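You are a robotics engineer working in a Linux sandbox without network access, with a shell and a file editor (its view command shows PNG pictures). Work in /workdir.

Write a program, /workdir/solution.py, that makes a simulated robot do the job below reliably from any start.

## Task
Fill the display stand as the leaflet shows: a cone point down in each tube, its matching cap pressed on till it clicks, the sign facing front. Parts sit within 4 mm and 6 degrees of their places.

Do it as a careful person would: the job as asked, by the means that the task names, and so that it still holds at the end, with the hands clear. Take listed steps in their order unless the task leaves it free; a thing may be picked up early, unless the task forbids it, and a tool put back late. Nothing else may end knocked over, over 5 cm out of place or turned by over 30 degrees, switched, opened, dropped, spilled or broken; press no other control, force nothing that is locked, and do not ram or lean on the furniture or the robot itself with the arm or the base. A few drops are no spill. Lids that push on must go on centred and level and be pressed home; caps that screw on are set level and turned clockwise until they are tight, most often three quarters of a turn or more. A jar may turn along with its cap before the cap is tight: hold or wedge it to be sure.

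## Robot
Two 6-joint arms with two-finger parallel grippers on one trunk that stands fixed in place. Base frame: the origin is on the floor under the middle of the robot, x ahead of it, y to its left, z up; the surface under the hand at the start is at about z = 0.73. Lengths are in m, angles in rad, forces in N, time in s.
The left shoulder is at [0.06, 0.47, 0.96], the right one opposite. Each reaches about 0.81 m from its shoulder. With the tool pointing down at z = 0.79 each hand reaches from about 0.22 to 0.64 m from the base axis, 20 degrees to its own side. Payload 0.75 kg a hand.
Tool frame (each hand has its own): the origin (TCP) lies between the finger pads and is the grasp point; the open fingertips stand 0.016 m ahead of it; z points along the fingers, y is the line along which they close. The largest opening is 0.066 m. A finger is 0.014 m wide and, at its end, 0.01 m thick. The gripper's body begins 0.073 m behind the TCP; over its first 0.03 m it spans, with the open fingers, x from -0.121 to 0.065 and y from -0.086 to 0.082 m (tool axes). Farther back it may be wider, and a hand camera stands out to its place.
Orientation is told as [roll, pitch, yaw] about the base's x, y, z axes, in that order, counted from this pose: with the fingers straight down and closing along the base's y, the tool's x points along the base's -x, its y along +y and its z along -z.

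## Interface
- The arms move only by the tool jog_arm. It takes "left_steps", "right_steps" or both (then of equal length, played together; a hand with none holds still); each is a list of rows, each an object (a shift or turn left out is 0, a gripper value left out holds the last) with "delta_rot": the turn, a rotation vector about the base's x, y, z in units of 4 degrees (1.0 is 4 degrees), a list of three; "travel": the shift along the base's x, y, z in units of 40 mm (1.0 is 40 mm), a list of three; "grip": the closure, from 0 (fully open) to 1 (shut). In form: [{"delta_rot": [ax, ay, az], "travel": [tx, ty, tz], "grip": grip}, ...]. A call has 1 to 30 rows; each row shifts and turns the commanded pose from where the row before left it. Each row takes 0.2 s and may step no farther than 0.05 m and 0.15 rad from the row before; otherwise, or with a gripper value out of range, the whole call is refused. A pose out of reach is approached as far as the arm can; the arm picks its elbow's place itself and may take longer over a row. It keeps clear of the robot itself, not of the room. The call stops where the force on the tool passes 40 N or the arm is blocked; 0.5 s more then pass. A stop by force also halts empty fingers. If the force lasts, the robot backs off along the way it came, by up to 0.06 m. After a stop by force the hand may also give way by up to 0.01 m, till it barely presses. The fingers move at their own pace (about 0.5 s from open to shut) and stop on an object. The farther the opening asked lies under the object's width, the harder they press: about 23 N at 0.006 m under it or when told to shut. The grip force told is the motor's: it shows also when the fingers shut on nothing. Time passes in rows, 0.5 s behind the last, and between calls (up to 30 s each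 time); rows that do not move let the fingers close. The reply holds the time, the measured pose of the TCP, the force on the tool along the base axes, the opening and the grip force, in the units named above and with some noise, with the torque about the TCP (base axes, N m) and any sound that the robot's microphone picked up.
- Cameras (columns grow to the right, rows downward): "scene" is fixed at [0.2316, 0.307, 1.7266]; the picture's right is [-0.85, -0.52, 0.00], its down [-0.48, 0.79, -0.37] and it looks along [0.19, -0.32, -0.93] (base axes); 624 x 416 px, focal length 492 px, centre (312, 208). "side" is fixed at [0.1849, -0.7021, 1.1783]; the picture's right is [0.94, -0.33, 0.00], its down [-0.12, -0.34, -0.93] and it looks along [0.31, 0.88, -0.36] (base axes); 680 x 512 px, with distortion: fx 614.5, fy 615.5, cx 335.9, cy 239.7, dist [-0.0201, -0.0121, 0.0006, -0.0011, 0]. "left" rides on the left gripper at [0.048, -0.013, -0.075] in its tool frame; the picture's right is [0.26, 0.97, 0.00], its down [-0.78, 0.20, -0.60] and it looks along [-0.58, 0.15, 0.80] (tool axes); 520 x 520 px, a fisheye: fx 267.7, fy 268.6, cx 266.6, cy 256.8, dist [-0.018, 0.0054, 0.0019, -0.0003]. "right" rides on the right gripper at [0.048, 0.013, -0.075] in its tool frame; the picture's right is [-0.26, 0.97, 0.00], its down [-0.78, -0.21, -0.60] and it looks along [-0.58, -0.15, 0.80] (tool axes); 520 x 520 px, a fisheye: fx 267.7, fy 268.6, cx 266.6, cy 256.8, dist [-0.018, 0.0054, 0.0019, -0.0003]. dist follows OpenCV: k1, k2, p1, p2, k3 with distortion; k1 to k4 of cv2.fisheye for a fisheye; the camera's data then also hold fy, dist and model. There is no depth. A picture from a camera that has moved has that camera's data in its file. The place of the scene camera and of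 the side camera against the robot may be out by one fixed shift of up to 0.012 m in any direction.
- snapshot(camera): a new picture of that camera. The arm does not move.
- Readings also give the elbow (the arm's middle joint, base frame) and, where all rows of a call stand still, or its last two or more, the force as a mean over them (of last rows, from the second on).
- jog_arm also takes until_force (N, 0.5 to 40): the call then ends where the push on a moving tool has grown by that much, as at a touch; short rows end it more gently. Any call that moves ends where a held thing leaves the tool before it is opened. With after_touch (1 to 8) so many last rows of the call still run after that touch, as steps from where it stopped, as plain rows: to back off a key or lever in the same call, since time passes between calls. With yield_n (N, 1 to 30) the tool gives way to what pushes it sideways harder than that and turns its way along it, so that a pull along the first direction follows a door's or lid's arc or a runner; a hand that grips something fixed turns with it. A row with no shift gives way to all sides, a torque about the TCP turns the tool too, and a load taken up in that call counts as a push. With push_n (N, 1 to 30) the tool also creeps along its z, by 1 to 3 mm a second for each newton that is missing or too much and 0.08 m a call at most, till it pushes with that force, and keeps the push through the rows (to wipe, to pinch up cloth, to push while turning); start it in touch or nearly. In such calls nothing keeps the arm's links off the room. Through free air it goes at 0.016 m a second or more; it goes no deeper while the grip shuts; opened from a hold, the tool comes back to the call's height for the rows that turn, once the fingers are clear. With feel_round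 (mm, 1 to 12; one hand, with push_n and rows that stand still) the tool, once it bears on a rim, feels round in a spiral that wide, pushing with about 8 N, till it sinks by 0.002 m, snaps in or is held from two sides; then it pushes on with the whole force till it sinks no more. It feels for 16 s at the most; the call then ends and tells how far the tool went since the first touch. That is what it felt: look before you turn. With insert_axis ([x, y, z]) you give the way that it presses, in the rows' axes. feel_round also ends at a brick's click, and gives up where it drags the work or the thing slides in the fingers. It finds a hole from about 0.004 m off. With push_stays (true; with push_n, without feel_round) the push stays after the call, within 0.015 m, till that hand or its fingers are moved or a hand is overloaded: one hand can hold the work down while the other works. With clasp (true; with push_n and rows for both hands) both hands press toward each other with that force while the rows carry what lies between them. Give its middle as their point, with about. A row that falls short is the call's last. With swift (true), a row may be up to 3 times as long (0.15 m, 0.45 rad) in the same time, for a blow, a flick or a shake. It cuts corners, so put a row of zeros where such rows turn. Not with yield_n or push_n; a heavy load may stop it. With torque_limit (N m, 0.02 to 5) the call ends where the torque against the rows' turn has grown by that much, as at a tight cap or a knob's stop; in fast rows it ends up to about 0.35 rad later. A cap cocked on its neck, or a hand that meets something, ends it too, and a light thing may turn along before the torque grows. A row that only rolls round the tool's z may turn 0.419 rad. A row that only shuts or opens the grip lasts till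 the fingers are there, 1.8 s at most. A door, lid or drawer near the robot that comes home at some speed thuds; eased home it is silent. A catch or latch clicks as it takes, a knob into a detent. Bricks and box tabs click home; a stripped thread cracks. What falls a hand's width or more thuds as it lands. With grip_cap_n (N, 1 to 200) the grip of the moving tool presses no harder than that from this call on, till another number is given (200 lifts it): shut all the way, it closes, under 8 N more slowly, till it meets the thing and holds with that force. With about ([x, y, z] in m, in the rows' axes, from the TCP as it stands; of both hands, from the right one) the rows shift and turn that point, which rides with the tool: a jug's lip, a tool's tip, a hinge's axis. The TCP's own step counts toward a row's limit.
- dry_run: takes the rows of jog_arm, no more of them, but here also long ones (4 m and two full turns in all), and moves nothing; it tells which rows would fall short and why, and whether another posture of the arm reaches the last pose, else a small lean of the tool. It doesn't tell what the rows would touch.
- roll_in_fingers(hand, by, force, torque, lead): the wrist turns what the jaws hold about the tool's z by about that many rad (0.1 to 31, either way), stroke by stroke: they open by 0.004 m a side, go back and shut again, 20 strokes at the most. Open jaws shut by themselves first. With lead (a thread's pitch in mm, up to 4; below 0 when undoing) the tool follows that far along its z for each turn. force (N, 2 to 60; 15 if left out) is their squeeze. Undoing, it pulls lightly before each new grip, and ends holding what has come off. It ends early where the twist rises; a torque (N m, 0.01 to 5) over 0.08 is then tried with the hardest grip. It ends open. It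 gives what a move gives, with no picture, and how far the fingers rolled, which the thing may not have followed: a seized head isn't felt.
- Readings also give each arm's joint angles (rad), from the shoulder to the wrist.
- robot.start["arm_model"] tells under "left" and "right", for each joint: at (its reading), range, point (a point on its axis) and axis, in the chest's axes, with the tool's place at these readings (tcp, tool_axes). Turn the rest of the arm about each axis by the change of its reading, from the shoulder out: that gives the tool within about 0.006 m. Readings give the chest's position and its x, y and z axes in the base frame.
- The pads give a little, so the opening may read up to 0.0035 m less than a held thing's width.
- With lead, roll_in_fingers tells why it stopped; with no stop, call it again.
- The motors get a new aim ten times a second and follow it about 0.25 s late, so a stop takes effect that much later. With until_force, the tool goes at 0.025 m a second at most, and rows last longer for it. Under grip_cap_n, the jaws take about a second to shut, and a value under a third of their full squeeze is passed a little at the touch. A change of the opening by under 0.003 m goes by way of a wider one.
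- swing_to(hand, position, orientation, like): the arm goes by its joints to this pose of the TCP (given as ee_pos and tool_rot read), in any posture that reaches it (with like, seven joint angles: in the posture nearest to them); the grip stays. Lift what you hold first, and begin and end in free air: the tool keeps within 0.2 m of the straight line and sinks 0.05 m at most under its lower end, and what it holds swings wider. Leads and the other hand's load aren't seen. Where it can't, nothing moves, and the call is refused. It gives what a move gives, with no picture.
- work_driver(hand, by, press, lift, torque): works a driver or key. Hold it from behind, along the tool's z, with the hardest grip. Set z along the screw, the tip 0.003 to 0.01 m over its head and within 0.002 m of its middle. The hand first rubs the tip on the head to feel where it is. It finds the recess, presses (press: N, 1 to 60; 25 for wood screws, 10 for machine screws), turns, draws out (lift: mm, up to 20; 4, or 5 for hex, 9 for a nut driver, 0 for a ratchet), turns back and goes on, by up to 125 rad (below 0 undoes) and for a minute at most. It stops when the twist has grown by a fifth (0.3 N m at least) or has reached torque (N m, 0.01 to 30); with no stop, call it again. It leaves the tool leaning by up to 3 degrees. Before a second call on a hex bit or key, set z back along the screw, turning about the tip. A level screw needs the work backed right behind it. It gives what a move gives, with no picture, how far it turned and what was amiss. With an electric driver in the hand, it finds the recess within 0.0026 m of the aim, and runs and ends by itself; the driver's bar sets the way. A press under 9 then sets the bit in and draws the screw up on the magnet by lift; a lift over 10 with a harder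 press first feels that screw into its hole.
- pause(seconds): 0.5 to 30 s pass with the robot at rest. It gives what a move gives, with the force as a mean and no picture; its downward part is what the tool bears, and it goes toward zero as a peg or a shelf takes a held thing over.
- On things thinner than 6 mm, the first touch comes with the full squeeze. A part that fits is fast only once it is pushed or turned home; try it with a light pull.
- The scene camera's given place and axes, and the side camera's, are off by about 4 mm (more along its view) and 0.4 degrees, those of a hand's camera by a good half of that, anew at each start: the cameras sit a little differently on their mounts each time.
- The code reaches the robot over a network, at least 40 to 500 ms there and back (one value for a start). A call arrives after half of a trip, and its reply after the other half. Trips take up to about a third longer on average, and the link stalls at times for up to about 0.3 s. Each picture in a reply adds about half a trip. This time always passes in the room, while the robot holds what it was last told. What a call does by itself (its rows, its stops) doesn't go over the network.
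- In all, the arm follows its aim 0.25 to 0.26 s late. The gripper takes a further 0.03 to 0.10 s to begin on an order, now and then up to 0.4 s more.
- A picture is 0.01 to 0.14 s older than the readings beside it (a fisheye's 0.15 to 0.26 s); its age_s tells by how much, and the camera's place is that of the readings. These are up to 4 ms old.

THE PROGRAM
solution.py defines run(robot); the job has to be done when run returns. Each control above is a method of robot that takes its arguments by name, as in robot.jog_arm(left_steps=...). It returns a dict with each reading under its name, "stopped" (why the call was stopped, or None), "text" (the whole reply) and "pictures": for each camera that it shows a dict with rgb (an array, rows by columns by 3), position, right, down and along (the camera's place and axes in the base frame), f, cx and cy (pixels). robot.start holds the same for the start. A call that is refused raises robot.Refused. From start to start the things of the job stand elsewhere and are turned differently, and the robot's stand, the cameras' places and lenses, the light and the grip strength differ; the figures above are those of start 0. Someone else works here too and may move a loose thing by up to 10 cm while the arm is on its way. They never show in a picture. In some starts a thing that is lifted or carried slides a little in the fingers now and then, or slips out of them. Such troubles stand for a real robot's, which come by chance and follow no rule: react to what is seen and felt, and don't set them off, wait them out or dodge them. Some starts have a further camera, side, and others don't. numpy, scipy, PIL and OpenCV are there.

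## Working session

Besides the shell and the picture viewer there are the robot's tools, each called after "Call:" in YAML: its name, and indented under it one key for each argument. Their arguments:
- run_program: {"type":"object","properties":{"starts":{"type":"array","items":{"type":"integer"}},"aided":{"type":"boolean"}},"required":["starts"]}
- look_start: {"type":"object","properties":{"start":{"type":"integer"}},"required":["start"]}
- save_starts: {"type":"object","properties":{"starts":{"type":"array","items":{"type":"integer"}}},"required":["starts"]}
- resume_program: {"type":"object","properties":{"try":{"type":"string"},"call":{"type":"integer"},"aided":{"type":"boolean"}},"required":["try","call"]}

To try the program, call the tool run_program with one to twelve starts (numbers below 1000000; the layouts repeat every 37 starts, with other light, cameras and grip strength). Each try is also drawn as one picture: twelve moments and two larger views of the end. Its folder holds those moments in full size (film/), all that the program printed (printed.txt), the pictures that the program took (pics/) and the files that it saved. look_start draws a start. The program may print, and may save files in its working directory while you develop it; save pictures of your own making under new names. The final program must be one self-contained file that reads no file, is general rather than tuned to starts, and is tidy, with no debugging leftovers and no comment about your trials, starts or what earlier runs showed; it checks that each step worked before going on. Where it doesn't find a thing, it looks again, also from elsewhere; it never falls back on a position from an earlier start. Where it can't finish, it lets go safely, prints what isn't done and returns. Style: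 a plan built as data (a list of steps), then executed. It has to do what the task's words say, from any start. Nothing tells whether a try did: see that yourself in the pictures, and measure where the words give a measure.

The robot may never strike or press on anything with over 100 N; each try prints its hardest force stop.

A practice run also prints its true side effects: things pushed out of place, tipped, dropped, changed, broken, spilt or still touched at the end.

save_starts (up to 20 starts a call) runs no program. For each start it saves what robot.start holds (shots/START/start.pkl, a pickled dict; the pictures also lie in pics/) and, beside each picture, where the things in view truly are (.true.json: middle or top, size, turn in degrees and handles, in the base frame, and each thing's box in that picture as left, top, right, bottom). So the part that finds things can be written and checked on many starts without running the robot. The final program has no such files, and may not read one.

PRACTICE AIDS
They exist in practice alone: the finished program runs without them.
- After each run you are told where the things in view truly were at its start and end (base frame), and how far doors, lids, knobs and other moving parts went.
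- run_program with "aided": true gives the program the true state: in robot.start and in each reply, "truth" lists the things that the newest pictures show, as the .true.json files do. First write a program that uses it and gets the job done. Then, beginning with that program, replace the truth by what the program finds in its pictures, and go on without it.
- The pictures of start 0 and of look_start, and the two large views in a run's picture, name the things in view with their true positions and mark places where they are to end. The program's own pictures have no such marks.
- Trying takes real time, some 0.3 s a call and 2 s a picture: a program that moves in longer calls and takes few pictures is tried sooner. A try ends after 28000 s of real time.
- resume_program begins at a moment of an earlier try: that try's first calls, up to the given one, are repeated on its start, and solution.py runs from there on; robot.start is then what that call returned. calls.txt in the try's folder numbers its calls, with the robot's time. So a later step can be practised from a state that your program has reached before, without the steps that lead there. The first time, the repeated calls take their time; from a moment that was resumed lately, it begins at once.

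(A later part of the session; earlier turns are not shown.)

Call:
run_program:
  starts: [412,413,414,415,416,417,418,419,420,421,422,423]

```text
start 412: the program ran to its end; ended at 880 s after 377 calls; force stops 0; side effects: none; picture: runs/033_start412/film.png
truly, at the start (base frame, m): display stand middle [0.399, 0.091, 0.758], turned -171.0 degrees; clear tube middle [0.485, 0.353, 0.795], turned -94.0 degrees; brown cone middle [0.522, -0.081, 0.792], turned -67.0 degrees; clear tube middle [0.482, 0.307, 0.795], turned -94.0 degrees; white cone middle [0.439, -0.116, 0.792], turned -67.0 degrees; clear tube middle [0.479, 0.261, 0.795], turned -94.0 degrees; pink cone middle [0.48, -0.098, 0.792], turned -67.0 degrees; clear tube middle [0.531, 0.35, 0.795], turned -94.0 degrees; brown cone middle [0.536, -0.116, 0.792], turned -67.0 degrees; clear tube middle [0.528, 0.304, 0.795], turned -94.0 degrees; white cone middle [0.454, -0.151, 0.792], turned -67.0 degrees; clear tube middle [0.525, 0.258, 0.795], turned -94.0 degrees; pink cone middle [0.495, -0.133, 0.792], turned -67.0 degrees; sign middle [0.405, -0.307, 0.757], turned -110.0 degrees; brown cap middle [0.229, 0.168, 0.738], turned -93.0 degrees; white cap middle [0.426, 0.196, 0.738], turned 126.0 degrees
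truly, at the end (base frame, m): display stand middle [0.4, 0.089, 0.758], turned -170.0 degrees; clear tube middle [0.442, 0.108, 0.797], turned -86.0 degrees; brown cone middle [0.451, 0.06, 0.816], turned -28.0 degrees; clear tube middle [0.397, 0.1, 0.797], turned -85.0 degrees; white cone middle [0.396, 0.1, 0.796], turned 9.0 degrees; clear tube middle [0.352, 0.092, 0.797], turned -111.0 degrees; pink cone middle [0.352, 0.091, 0.796], turned 10.0 degrees; clear tube middle [0.451, 0.061, 0.816], turned -98.0 degrees; brown cone middle [0.441, 0.108, 0.797], turned -96.0 degrees; clear tube middle [0.406, 0.053, 0.816], turned -86.0 degrees; white cone middle [0.407, 0.053, 0.816], turned -15.0 degrees; clear tube middle [0.36, 0.045, 0.816], turned -111.0 degrees; pink cone middle [0.361, 0.044, 0.816], turned -51.0 degrees; sign middle [0.39, 0.136, 0.757], turned -170.0 degrees; brown cap middle [0.451, 0.061, 0.873], turned 2.0 degrees; white cap middle [0.406, 0.053, 0.873], turned 40.0 degrees
done

start 413: the program ran to its end; ended at 784 s after 391 calls; force stops 0; side effects: none; picture: runs/033_start413/film.png
truly, at the start (base frame, m): display stand middle [0.427, 0.131, 0.758], turned -87.0 degrees; clear tube middle [0.56, 0.333, 0.795], turned -77.0 degrees; brown cone middle [0.487, -0.032, 0.792], turned -98.0 degrees; clear tube middle [0.571, 0.288, 0.795], turned -77.0 degrees; white cone middle [0.397, -0.02, 0.792], turned -98.0 degrees; clear tube middle [0.581, 0.244, 0.795], turned -77.0 degrees; pink cone middle [0.442, -0.026, 0.792], turned -98.0 degrees; clear tube middle [0.605, 0.344, 0.795], turned -77.0 degrees; brown cone middle [0.481, -0.07, 0.792], turned -98.0 degrees; clear tube middle [0.615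, 0.299, 0.795], turned -77.0 degrees; white cone middle [0.392, -0.057, 0.792], turned -98.0 degrees; clear tube middle [0.626, 0.254, 0.795], turned -77.0 degrees; pink cone middle [0.437, -0.064, 0.792], turned -98.0 degrees; sign middle [0.584, -0.183, 0.757], turned -128.0 degrees; brown cap middle [0.395, 0.256, 0.738], turned -118.0 degrees; white cap middle [0.379, 0.325, 0.738], turned -91.0 degrees
truly, at the end (base frame, m): display stand middle [0.426, 0.133, 0.758], turned -88.0 degrees; clear tube middle [0.416, 0.087, 0.797], turned -87.0 degrees; brown cone middle [0.412, 0.179, 0.796], turned -67.0 degrees; clear tube middle [0.415, 0.132, 0.797], turned -86.0 degrees; white cone middle [0.413, 0.132, 0.797], turned -77.0 degrees; clear tube middle [0.412, 0.178, 0.797], turned -100.0 degrees; pink cone middle [0.416, 0.087, 0.796], turned -75.0 degrees; clear tube middle [0.464, 0.088, 0.816], turned -88.0 degrees; brown cone middle [0.459, 0.18, 0.816], turned 44.0 degrees; clear tube middle [0.462, 0.135, 0.816], turned -86.0 degrees; white cone middle [0.461, 0.135, 0.817], turned -59.0 degrees; clear tube middle [0.46, 0.181, 0.816], turned -75.0 degrees; pink cone middle [0.464, 0.087, 0.816], turned -76.0 degrees; sign middle [0.378, 0.132, 0.757], turned -88.0 degrees; brown cap middle [0.412, 0.178, 0.853], turned -38.0 degrees; white cap middle [0.462, 0.135, 0.873], turned -101.0 degrees
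done

start 414: the program ran to its end; ended at 748 s after 376 calls; force stops 0; side effects: none; picture: runs/033_start414/film.png
truly, at the start (base frame, m): display stand middle [0.362, 0.084, 0.758], turned -80.0 degrees; clear tube middle [0.432, 0.334, 0.795], turned -82.0 degrees; brown cone middle [0.366, -0.127, 0.792], turned -93.0 degrees; clear tube middle [0.438, 0.289, 0.795], turned -82.0 degrees; white cone middle [0.276, -0.121, 0.792], turned -93.0 degrees; clear tube middle [0.445, 0.243, 0.795], turned -82.0 degrees; pink cone middle [0.321, -0.124, 0.792], turned -93.0 degrees; clear tube middle [0.477, 0.341, 0.795], turned -82.0 degrees; brown cone middle [0.364, -0.165, 0.792], turned -93.0 degrees; clear tube middle [0.484, 0.295, 0.795], turned -82.0 degrees; white cone middle [0.274, -0.159, 0.792], turned -93.0 degrees; clear tube middle [0.49, 0.25, 0.795], turned -82.0 degrees; pink cone middle [0.319, -0.162, 0.792], turned -93.0 degrees; sign middle [0.372, -0.294, 0.757], turned -113.0 degrees; brown cap middle [0.202, 0.17, 0.738], turned -70.0 degrees; white cap middle [0.342, 0.37, 0.738], turned -105.0 degrees
truly, at the end (base frame, m): display stand middle [0.362, 0.084, 0.758], turned -80.0 degrees; clear tube middle [0.358, 0.036, 0.797], turned -105.0 degrees; brown cone middle [0.388, 0.135, 0.816], turned -53.0 degrees; clear tube middle [0.351, 0.081, 0.797], turned -102.0 degrees; white cone middle [0.348, 0.081, 0.797], turned -42.0 degrees; clear tube middle [0.342, 0.128, 0.797], turned -101.0 degrees; pink cone middle [0.357, 0.036, 0.796], turned -106.0 degrees; clear tube middle [0.405, 0.044, 0.816], turned -105.0 degrees; brown cone middle [0.341, 0.125, 0.797], turned -139.0 degrees; clear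 tube middle [0.397, 0.09, 0.816], turned -92.0 degrees; white cone middle [0.397, 0.088, 0.816], turned -43.0 degrees; clear tube middle [0.389, 0.135, 0.816], turned -104.0 degrees; pink cone middle [0.407, 0.043, 0.817], turned -169.0 degrees; sign middle [0.314, 0.075, 0.757], turned -80.0 degrees; brown cap middle [0.389, 0.135, 0.873], turned 31.0 degrees; white cap middle [0.351, 0.081, 0.853], turned -113.0 degrees
done

start 415: the program ran to its end; ended at 693 s after 357 calls; force stops 0; side effects: none; picture: runs/033_start415/film.png
truly, at the start (base frame, m): display stand middle [0.416, -0.028, 0.758], turned -20.0 degrees; clear tube middle [0.515, 0.286, 0.795], turned -112.0 degrees; brown cone middle [0.403, -0.165, 0.792], turned -87.0 degrees; clear tube middle [0.497, 0.244, 0.795], turned -112.0 degrees; white cone middle [0.313, -0.171, 0.792], turned -87.0 degrees; clear tube middle [0.48, 0.201, 0.795], turned -112.0 degrees; pink cone middle [0.358, -0.168, 0.792], turned -87.0 degrees; clear tube middle [0.557, 0.268, 0.795], turned -112.0 degrees; brown cone middle [0.405, -0.203, 0.792], turned -87.0 degrees; clear tube middle [0.54, 0.226, 0.795], turned -112.0 degrees; white cone middle [0.316, -0.209, 0.792], turned -87.0 degrees; clear tube middle [0.522, 0.183, 0.795], turned -112.0 degrees; pink cone middle [0.36, -0.206, 0.792], turned -87.0 degrees; sign middle [0.437, -0.308, 0.757], turned -97.0 degrees; brown cap middle [0.326, 0.106, 0.738], turned -97.0 degrees; white cap middle [0.377, 0.282, 0.738], turned -104.0 degrees
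truly, at the end (base frame, m): display stand middle [0.416, -0.027, 0.758], turned -19.0 degrees; clear tube middle [0.456, -0.054, 0.797], turned -103.0 degrees; brown cone middle [0.386, 0.021, 0.816], turned -55.0 degrees; clear tube middle [0.37, -0.023, 0.797], turned -101.0 degrees; white cone middle [0.414, -0.039, 0.796], turned -91.0 degrees; clear tube middle [0.385, 0.021, 0.816], turned -127.0 degrees; pink cone middle [0.473, -0.007, 0.816], turned -43.0 degrees; clear tube middle [0.413, -0.039, 0.797], turned -114.0 degrees; brown cone middle [0.37, -0.024, 0.796], turned -91.0 degrees; clear tube middle [0.472, -0.008, 0.816], turned -114.0 degrees; white cone middle [0.428, 0.009, 0.817], turned -33.0 degrees; clear tube middle [0.429, 0.007, 0.816], turned -128.0 degrees; pink cone middle [0.455, -0.055, 0.797], turned -94.0 degrees; sign middle [0.4, -0.074, 0.757], turned -19.0 degrees; brown cap middle [0.37, -0.023, 0.853], turned -81.0 degrees; white cap middle [0.413, -0.039, 0.853], turned -76.0 degrees
done

start 416: the program ran to its end; ended at 778 s after 360 calls; force stops 0; side effects: none; picture: runs/033_start416/film.png
truly, at the start (base frame, m): display stand middle [0.352, 0.023, 0.758], turned -122.0 degrees; clear tube middle [0.473, 0.271, 0.795], turned -62.0 degrees; brown cone middle [0.48, -0.178, 0.792], turned -90.0 degrees; clear tube middle [0.495, 0.231, 0.795], turned -62.0 degrees; white cone middle [0.39, -0.178, 0.792], turned -90.0 degrees; clear tube middle [0.516, 0.19, 0.795], turned -62.0 degrees; pink cone middle [0.435, -0.178, 0.792], turned -90.0 degrees; clear tube middle [0.514, 0.293, 0.795], turned -62.0 degrees; brown cone middle [0.481, -0.216, 0.792], turned -90.0 degrees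; clear tube middle [0.535, 0.252, 0.795], turned -62.0 degrees; white cone middle [0.391, -0.216, 0.792], turned -90.0 degrees; clear tube middle [0.557, 0.212, 0.795], turned -62.0 degrees; pink cone middle [0.436, -0.216, 0.792], turned -90.0 degrees; sign middle [0.282, -0.181, 0.757], turned -88.0 degrees; brown cap middle [0.305, 0.152, 0.738], turned -59.0 degrees; white cap middle [0.399, 0.305, 0.738], turned -79.0 degrees
truly, at the end (base frame, m): display stand middle [0.352, 0.023, 0.758], turned -122.0 degrees; clear tube middle [0.316, -0.009, 0.797], turned -110.0 degrees; brown cone middle [0.363, 0.069, 0.797], turned -122.0 degrees; clear tube middle [0.357, -0.034, 0.816], turned -100.0 degrees; white cone middle [0.383, 0.003, 0.816], turned -73.0 degrees; clear tube middle [0.382, 0.003, 0.816], turned -87.0 degrees; pink cone middle [0.356, -0.033, 0.817], turned -55.0 degrees; clear tube middle [0.341, 0.029, 0.797], turned -112.0 degrees; brown cone middle [0.406, 0.043, 0.816], turned -102.0 degrees; clear tube middle [0.366, 0.069, 0.797], turned -87.0 degrees; white cone middle [0.34, 0.028, 0.796], turned -75.0 degrees; clear tube middle [0.407, 0.044, 0.816], turned -75.0 degrees; pink cone middle [0.314, -0.009, 0.797], turned -78.0 degrees; sign middle [0.311, 0.049, 0.757], turned -122.0 degrees; brown cap middle [0.366, 0.069, 0.853], turned -73.0 degrees; white cap middle [0.341, 0.029, 0.853], turned -130.0 degrees
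done

start 417: the program ran to its end; ended at 870 s after 401 calls; force stops 0; side effects: none; picture: runs/033_start417/film.png
truly, at the start (base frame, m): display stand middle [0.365, 0.074, 0.758], turned -3.0 degrees; clear tube middle [0.5, 0.149, 0.795], turned -94.0 degrees; brown cone middle [0.421, -0.072, 0.792], turned -78.0 degrees; clear tube middle [0.497, 0.103, 0.795], turned -94.0 degrees; white cone middle [0.333, -0.09, 0.792], turned -78.0 degrees; clear tube middle [0.494, 0.057, 0.795], turned -94.0 degrees; pink cone middle [0.377, -0.081, 0.792], turned -78.0 degrees; clear tube middle [0.546, 0.146, 0.795], turned -94.0 degrees; brown cone middle [0.429, -0.109, 0.792], turned -78.0 degrees; clear tube middle [0.543, 0.1, 0.795], turned -94.0 degrees; white cone middle [0.341, -0.128, 0.792], turned -78.0 degrees; clear tube middle [0.54, 0.054, 0.795], turned -94.0 degrees; pink cone middle [0.385, -0.118, 0.792], turned -78.0 degrees; sign middle [0.503, -0.299, 0.757], turned -75.0 degrees; brown cap middle [0.236, 0.057, 0.738], turned -88.0 degrees; white cap middle [0.415, 0.257, 0.738], turned -78.0 degrees
truly, at the end (base frame, m): display stand middle [0.365, 0.074, 0.758], turned -3.0 degrees; clear tube middle [0.411, 0.059, 0.797], turned -97.0 degrees; brown cone middle [0.32, 0.113, 0.817], turned -92.0 degrees; clear tube middle [0.365, 0.062, 0.797], turned -99.0 degrees; white cone middle [0.367, 0.063, 0.797], turned -70.0 degrees; clear tube middle [0.413, 0.108, 0.816], turned -99.0 degrees; pink cone middle [0.411, 0.061, 0.797], turned -34.0 degrees; clear tube middle [0.319, 0.064, 0.797], turned -110.0 degrees; brown cone middle [0.319, 0.065, 0.796], turned -49.0 degrees; clear tube middle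 [0.367, 0.109, 0.816], turned -122.0 degrees; white cone middle [0.366, 0.111, 0.817], turned -96.0 degrees; clear tube middle [0.321, 0.112, 0.816], turned -63.0 degrees; pink cone middle [0.414, 0.109, 0.817], turned -99.0 degrees; sign middle [0.362, 0.025, 0.757], turned -3.0 degrees; brown cap middle [0.319, 0.064, 0.853], turned -115.0 degrees; white cap middle [0.365, 0.062, 0.853], turned -93.0 degrees
done

start 418: the program ran to its end; ended at 762 s after 356 calls; force stops 0; side effects: none; picture: runs/033_start418/film.png
truly, at the start (base frame, m): display stand middle [0.345, 0.0, 0.758], turned -89.0 degrees; clear tube middle [0.463, 0.281, 0.795], turned -101.0 degrees; brown cone middle [0.489, -0.143, 0.792], turned -100.0 degrees; clear tube middle [0.454, 0.236, 0.795], turned -101.0 degrees; white cone middle [0.401, -0.127, 0.792], turned -100.0 degrees; clear tube middle [0.446, 0.191, 0.795], turned -101.0 degrees; pink cone middle [0.445, -0.135, 0.792], turned -100.0 degrees; clear tube middle [0.508, 0.273, 0.795], turned -101.0 degrees; brown cone middle [0.482, -0.18, 0.792], turned -100.0 degrees; clear tube middle [0.499, 0.227, 0.795], turned -101.0 degrees; white cone middle [0.394, -0.164, 0.792], turned -100.0 degrees; clear tube middle [0.491, 0.182, 0.795], turned -101.0 degrees; pink cone middle [0.438, -0.172, 0.792], turned -100.0 degrees; sign middle [0.259, -0.211, 0.757], turned -58.0 degrees; brown cap middle [0.211, 0.083, 0.738], turned 59.0 degrees; white cap middle [0.257, 0.154, 0.738], turned -53.0 degrees
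truly, at the end (base frame, m): display stand middle [0.345, -0.001, 0.758], turned -89.0 degrees; clear tube middle [0.334, -0.047, 0.797], turned -113.0 degrees; brown cone middle [0.379, 0.047, 0.816], turned -51.0 degrees; clear tube middle [0.333, 0.0, 0.797], turned -112.0 degrees; white cone middle [0.381, 0.001, 0.816], turned -89.0 degrees; clear tube middle [0.333, 0.045, 0.797], turned -113.0 degrees; pink cone middle [0.382, -0.047, 0.816], turned -89.0 degrees; clear tube middle [0.383, -0.046, 0.816], turned -100.0 degrees; brown cone middle [0.333, 0.045, 0.796], turned -92.0 degrees; clear tube middle [0.381, 0.001, 0.816], turned -101.0 degrees; white cone middle [0.334, -0.001, 0.796], turned -88.0 degrees; clear tube middle [0.38, 0.046, 0.816], turned -113.0 degrees; pink cone middle [0.336, -0.047, 0.797], turned -83.0 degrees; sign middle [0.296, -0.001, 0.757], turned -89.0 degrees; brown cap middle [0.38, 0.046, 0.873], turned -174.0 degrees; white cap middle [0.333, 0.0, 0.853], turned -70.0 degrees
done

start 419: the program ran to its end; ended at 793 s after 359 calls; force stops 0; side effects: none; picture: runs/033_start419/film.png
truly, at the start (base frame, m): display stand middle [0.496, 0.101, 0.758], turned -84.0 degrees; clear tube middle [0.634, 0.374, 0.795], turned -92.0 degrees; brown cone middle [0.506, -0.066, 0.792], turned -91.0 degrees; clear tube middle [0.632, 0.328, 0.795], turned -92.0 degrees; white cone middle [0.416, -0.064, 0.792], turned -91.0 degrees; clear tube middle [0.63, 0.282, 0.795], turned -92.0 degrees; pink cone middle [0.461, -0.065, 0.792], turned -91.0 degrees; clear tube middle [0.68, 0.372, 0.795], turned -92.0 degrees; brown cone middle [0.505, -0.104, 0.792], turned -91.0 degrees; clear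 tube middle [0.678, 0.327, 0.795], turned -92.0 degrees; white cone middle [0.415, -0.102, 0.792], turned -91.0 degrees; clear tube middle [0.676, 0.281, 0.795], turned -92.0 degrees; pink cone middle [0.46, -0.103, 0.792], turned -91.0 degrees; sign middle [0.491, -0.25, 0.757], turned -85.0 degrees; brown cap middle [0.389, 0.232, 0.738], turned -86.0 degrees; white cap middle [0.448, 0.402, 0.738], turned -94.0 degrees
truly, at the end (base frame, m): display stand middle [0.496, 0.101, 0.758], turned -84.0 degrees; clear tube middle [0.489, 0.054, 0.797], turned -95.0 degrees; brown cone middle [0.527, 0.15, 0.816], turned -120.0 degrees; clear tube middle [0.485, 0.1, 0.797], turned -95.0 degrees; white cone middle [0.483, 0.1, 0.797], turned -84.0 degrees; clear tube middle [0.48, 0.145, 0.797], turned -121.0 degrees; pink cone middle [0.49, 0.054, 0.796], turned -120.0 degrees; clear tube middle [0.537, 0.058, 0.816], turned -96.0 degrees; brown cone middle [0.478, 0.146, 0.797], turned -150.0 degrees; clear tube middle [0.532, 0.104, 0.816], turned -120.0 degrees; white cone middle [0.531, 0.105, 0.816], turned -93.0 degrees; clear tube middle [0.527, 0.15, 0.816], turned -132.0 degrees; pink cone middle [0.536, 0.059, 0.816], turned -109.0 degrees; sign middle [0.448, 0.095, 0.757], turned -84.0 degrees; brown cap middle [0.527, 0.15, 0.873], turned -111.0 degrees; white cap middle [0.485, 0.1, 0.853], turned -118.0 degrees
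done

start 420: the program ran to its end; ended at 940 s after 416 calls; force stops 0; side effects: none; picture: runs/033_start420/film.png
truly, at the start (base frame, m): display stand middle [0.556, 0.018, 0.758], turned -178.0 degrees; clear tube middle [0.504, 0.265, 0.795], turned -94.0 degrees; brown cone middle [0.42, -0.097, 0.792], turned -116.0 degrees; clear tube middle [0.501, 0.219, 0.795], turned -94.0 degrees; white cone middle [0.339, -0.057, 0.792], turned -116.0 degrees; clear tube middle [0.497, 0.174, 0.795], turned -94.0 degrees; pink cone middle [0.379, -0.077, 0.792], turned -116.0 degrees; clear tube middle [0.55, 0.262, 0.795], turned -94.0 degrees; brown cone middle [0.403, -0.131, 0.792], turned -116.0 degrees; clear tube middle [0.547, 0.216, 0.795], turned -94.0 degrees; white cone middle [0.322, -0.092, 0.792], turned -116.0 degrees; clear tube middle [0.543, 0.17, 0.795], turned -94.0 degrees; pink cone middle [0.362, -0.111, 0.792], turned -116.0 degrees; sign middle [0.56, -0.216, 0.757], turned -104.0 degrees; brown cap middle [0.298, 0.073, 0.738], turned -96.0 degrees; white cap middle [0.293, 0.277, 0.738], turned 14.0 degrees
truly, at the end (base frame, m): display stand middle [0.556, 0.018, 0.758], turned -178.0 degrees; clear tube middle [0.509, 0.029, 0.797], turned -84.0 degrees; brown cone middle [0.601, 0.033, 0.796], turned -105.0 degrees; clear tube middle [0.603, -0.016, 0.816], turned 146.0 degrees; white cone middle [0.553, 0.03, 0.797], turned -73.0 degrees; clear tube middle [0.602, 0.032, 0.797], turned 171.0 degrees; pink cone middle [0.507, 0.03, 0.797], turned -92.0 degrees; clear tube middle [0.511, -0.02, 0.816], turned -178.0 degrees; brown cone middle [0.603, -0.015, 0.817], turned 157.0 degrees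; clear tube middle [0.557, -0.017, 0.816], turned 170.0 degrees; white cone middle [0.555, -0.017, 0.817], turned -59.0 degrees; clear tube middle [0.555, 0.03, 0.797], turned -166.0 degrees; pink cone middle [0.511, -0.019, 0.816], turned -118.0 degrees; sign middle [0.554, 0.067, 0.757], turned -178.0 degrees; brown cap middle [0.602, 0.032, 0.853], turned 26.0 degrees; white cap middle [0.557, -0.017, 0.873], turned -104.0 degrees
press a white cap on tube 5: the white cap is not where it was
done

start 421: the program ran to its end; ended at 888 s after 422 calls; force stops 0; side effects: none; picture: runs/033_start421/film.png
truly, at the start (base frame, m): display stand middle [0.549, 0.034, 0.758], turned 50.0 degrees; clear tube middle [0.639, 0.354, 0.795], turned -109.0 degrees; brown cone middle [0.526, -0.114, 0.792], turned -83.0 degrees; clear tube middle [0.624, 0.311, 0.795], turned -109.0 degrees; white cone middle [0.437, -0.126, 0.792], turned -83.0 degrees; clear tube middle [0.609, 0.267, 0.795], turned -109.0 degrees; pink cone middle [0.481, -0.12, 0.792], turned -83.0 degrees; clear tube middle [0.682, 0.339, 0.795], turned -109.0 degrees; brown cone middle [0.531, -0.152, 0.792], turned -83.0 degrees; clear tube middle [0.667, 0.296, 0.795], turned -109.0 degrees; white cone middle [0.442, -0.164, 0.792], turned -83.0 degrees; clear tube middle [0.652, 0.252, 0.795], turned -109.0 degrees; pink cone middle [0.486, -0.158, 0.792], turned -83.0 degrees; sign middle [0.524, -0.289, 0.757], turned -111.0 degrees; brown cap middle [0.449, 0.199, 0.738], turned -110.0 degrees; white cap middle [0.528, 0.328, 0.738], turned -101.0 degrees
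truly, at the end (base frame, m): display stand middle [0.548, 0.035, 0.758], turned 51.0 degrees; clear tube middle [0.529, -0.008, 0.797], turned -94.0 degrees; brown cone middle [0.49, 0.024, 0.817], turned -99.0 degrees; clear tube middle [0.557, 0.028, 0.797], turned -106.0 degrees; white cone middle [0.555, 0.029, 0.797], turned -46.0 degrees; clear tube middle [0.492, 0.023, 0.816], turned -129.0 degrees; pink cone middle [0.55, 0.096, 0.817], turned -147.0 degrees; clear tube middle [0.587, 0.063, 0.797], turned -117.0 degrees; brown cone middle [0.53, -0.007, 0.797], turned -106.0 degrees; clear tube middle [0.55, 0.094, 0.816], turned -118.0 degrees; white cone middle [0.521, 0.06, 0.817], turned 15.0 degrees; clear tube middle [0.521, 0.058, 0.816], turned -130.0 degrees; pink cone middle [0.588, 0.063, 0.796], turned -129.0 degrees; sign middle [0.586, 0.004, 0.757], turned 51.0 degrees; brown cap middle [0.492, 0.023, 0.873], turned -73.0 degrees; white cap middle [0.557, 0.028, 0.853], turned -75.0 degrees
done

start 422: the program ran to its end; ended at 769 s after 373 calls; force stops 0; side effects: none; picture: runs/033_start422/film.png
truly, at the start (base frame, m): display stand middle [0.461, 0.043, 0.758], turned 163.0 degrees; clear tube middle [0.59, 0.34, 0.795], turned -103.0 degrees; brown cone middle [0.592, -0.103, 0.792], turned -82.0 degrees; clear tube middle [0.58, 0.295, 0.795], turned -103.0 degrees; white cone middle [0.503, -0.116, 0.792], turned -82.0 degrees; clear tube middle [0.57, 0.25, 0.795], turned -103.0 degrees; pink cone middle [0.547, -0.109, 0.792], turned -82.0 degrees; clear tube middle [0.635, 0.33, 0.795], turned -103.0 degrees; brown cone middle [0.597, -0.141, 0.792], turned -82.0 degrees; clear tube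 middle [0.625, 0.285, 0.795], turned -103.0 degrees; white cone middle [0.508, -0.153, 0.792], turned -82.0 degrees; clear tube middle [0.615, 0.24, 0.795], turned -103.0 degrees; pink cone middle [0.553, -0.147, 0.792], turned -82.0 degrees; sign middle [0.382, -0.182, 0.757], turned -55.0 degrees; brown cap middle [0.39, 0.165, 0.738], turned -88.0 degrees; white cap middle [0.468, 0.366, 0.738], turned -76.0 degrees
truly, at the end (base frame, m): display stand middle [0.461, 0.043, 0.758], turned 163.0 degrees; clear tube middle [0.508, 0.041, 0.797], turned -101.0 degrees; brown cone middle [0.507, 0.04, 0.797], turned -42.0 degrees; clear tube middle [0.465, 0.055, 0.797], turned -90.0 degrees; white cone middle [0.451, 0.007, 0.816], turned -89.0 degrees; clear tube middle [0.421, 0.067, 0.797], turned -125.0 degrees; pink cone middle [0.407, 0.021, 0.816], turned -82.0 degrees; clear tube middle [0.494, -0.005, 0.816], turned -130.0 degrees; brown cone middle [0.494, -0.005, 0.816], turned -91.0 degrees; clear tube middle [0.451, 0.008, 0.816], turned -99.0 degrees; white cone middle [0.465, 0.053, 0.797], turned -120.0 degrees; clear tube middle [0.407, 0.021, 0.816], turned -137.0 degrees; pink cone middle [0.419, 0.067, 0.797], turned -92.0 degrees; sign middle [0.475, 0.089, 0.757], turned 163.0 degrees; brown cap middle [0.494, -0.005, 0.873], turned -155.0 degrees; white cap middle [0.465, 0.055, 0.853], turned -166.0 degrees
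done

start 423: the program ran to its end; ended at 794 s after 391 calls; force stops 0; side effects: none; picture: runs/033_start423/film.png
truly, at the start (base frame, m): display stand middle [0.323, 0.041, 0.758], turned -30.0 degrees; clear tube middle [0.482, 0.336, 0.795], turned -104.0 degrees; brown cone middle [0.409, -0.098, 0.792], turned -80.0 degrees; clear tube middle [0.471, 0.291, 0.795], turned -104.0 degrees; white cone middle [0.321, -0.113, 0.792], turned -80.0 degrees; clear tube middle [0.46, 0.246, 0.795], turned -104.0 degrees; pink cone middle [0.365, -0.106, 0.792], turned -80.0 degrees; clear tube middle [0.527, 0.325, 0.795], turned -104.0 degrees; brown cone middle [0.416, -0.136, 0.792], turned -80.0 degrees; clear tube middle [0.516, 0.28, 0.795], turned -104.0 degrees; white cone middle [0.327, -0.151, 0.792], turned -80.0 degrees; clear tube middle [0.505, 0.236, 0.795], turned -104.0 degrees; pink cone middle [0.371, -0.143, 0.792], turned -80.0 degrees; sign middle [0.452, -0.283, 0.757], turned -118.0 degrees; brown cap middle [0.324, 0.17, 0.738], turned -109.0 degrees; white cap middle [0.381, 0.347, 0.738], turned -102.0 degrees
truly, at the end (base frame, m): display stand middle [0.323, 0.041, 0.758], turned -30.0 degrees; clear tube middle [0.381, 0.049, 0.816], turned -101.0 degrees; brown cone middle [0.3, 0.092, 0.817], turned -55.0 degrees; clear tube middle [0.341, 0.072, 0.816], turned -101.0 degrees; white cone middle [0.341, 0.071, 0.816], turned -101.0 degrees; clear tube middle [0.302, 0.094, 0.816], turned -126.0 degrees; pink cone middle [0.384, 0.05, 0.817], turned -40.0 degrees; clear tube middle [0.357, 0.007, 0.797], turned -100.0 degrees; brown cone middle [0.277, 0.056, 0.797], turned -80.0 degrees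; clear tube middle [0.317, 0.03, 0.797], turned -102.0 degrees; white cone middle [0.316, 0.031, 0.796], turned -66.0 degrees; clear tube middle [0.278, 0.054, 0.797], turned -140.0 degrees; pink cone middle [0.355, 0.008, 0.797], turned -77.0 degrees; sign middle [0.298, -0.001, 0.757], turned -30.0 degrees; brown cap middle [0.302, 0.094, 0.873], turned 161.0 degrees; white cap middle [0.317, 0.03, 0.853], turned -144.0 degrees
done
```

```bash
cd /workdir; cat runs/02[3-9]_*/printed.txt runs/03*/printed.txt | grep -v "^done" | sed 's/^[^:]*: //' | sed -E 's/(pink|white|brown) //' | sort | uniq -c | sort -rn | head -30; grep -l "slipped" runs/*/printed.txt
```

```text
     16 cone None
     15 not found: cone
     14 tube None None
     12 the cone has slipped out of the hand
     12 put back True
     12 home False
     11 no cone can be brought to its place
     10 the cone is not where it was
     10 not found: cap
      9 the cap is not where it was
      8 [] 6
      5 no sign can be brought to its place
      4 the tube has slipped out of the hand
      4 the sign has slipped out of the hand
      4 []
      4 1
      3 the cone has missed its tube
      2 the tube catches on the rim
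      2 the arm fell short
      2 press a cap on tube 5; press a brown cap on tube 4; tell the sign's front; stand the sign in its slot
      2 dropped cone at [ 0.328 -0.072  0.73 ]
      2 dropped cone at [ 0.296 -0.035  0.73 ]
      2 dropped at [ 0.39 -0.21  0.73]
      2 dropped at [ 0.35 -0.16  0.73]
      1 tube None (array([0.883, 0.552, 0.74 ]), array([ 0.7 ,  0.72, -0.  ]))
      1 tube None (array([0.822, 0.563, 0.74 ]), array([ 0.74,  0.67, -0.  ]))
      1 tube None (array([0.813, 0.477, 0.74 ]), array([-0.05,  1.  ,  0.  ]))
      1 tube None (array([0.811, 0.491, 0.74 ]), array([-0.06,  1.  ,  0.  ]))
      1 tube None (array([0.798, 0.468, 0.739]), array([-0.05,  1.  ,  0.  ]))
      1 tube None (array([0.784, 0.532, 0.739]), array([-0.05,  1.  ,  0.  ]))
runs/024_start100/printed.txt
runs/024_start101/printed.txt
runs/024_start102/printed.txt
runs/024_start104/printed.txt
runs/025_start101/printed.txt
runs/025_start104/printed.txt
runs/025_start105/printed.txt
runs/025_start106/printed.txt
```

```bash
cd /workdir && cat > endviews.py <<'E'
import sys,glob,cv2,numpy as np,json
run=sys.argv[1]; tiles=[]
for d in sorted(glob.glob(f'runs/{run}_start*')):
    fs=sorted(glob.glob(d+'/film/*.png')); im=cv2.imread(fs[-1]); im0=cv2.imread(fs[0])
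    hsv=cv2.cvtColor(im,cv2.COLOR_BGR2HSV)
    m=((hsv[...,0]>45)&(hsv[...,0]<90)&(hsv[...,1]>50)).astype(np.uint8); m=cv2.morphologyEx(m,cv2.MORPH_CLOSE,np.ones((11,11)))
    diff=np.abs(im.astype(int)-im0).sum(2)>90
    n,l,st,c=cv2.connectedComponentsWithStats(m)
    k=max(range(1,n),key=lambda k:(st[k,4]>500)*(diff[l==k].sum()+0.02*st[k,4])); x,y=c[k].astype(int); r=60
    im=cv2.copyMakeBorder(im,r,r,r,r,0); t=cv2.resize(im[y:y+2*r,x:x+2*r],(320,320),interpolation=cv2.INTER_CUBIC)
    cv2.putText(t,d.split('start')[1],(5,20),0,.7,(0,255,255),2); tiles.append(t)
while len(tiles)%4: tiles.append(np.zeros_like(tiles[0]))
cv2.imwrite('v/end.png',np.vstack([np.hstack(tiles[i:i+4]) for i in range(0,len(tiles),4)]))
E
python endviews.py 033
```

```text
(no output)
```

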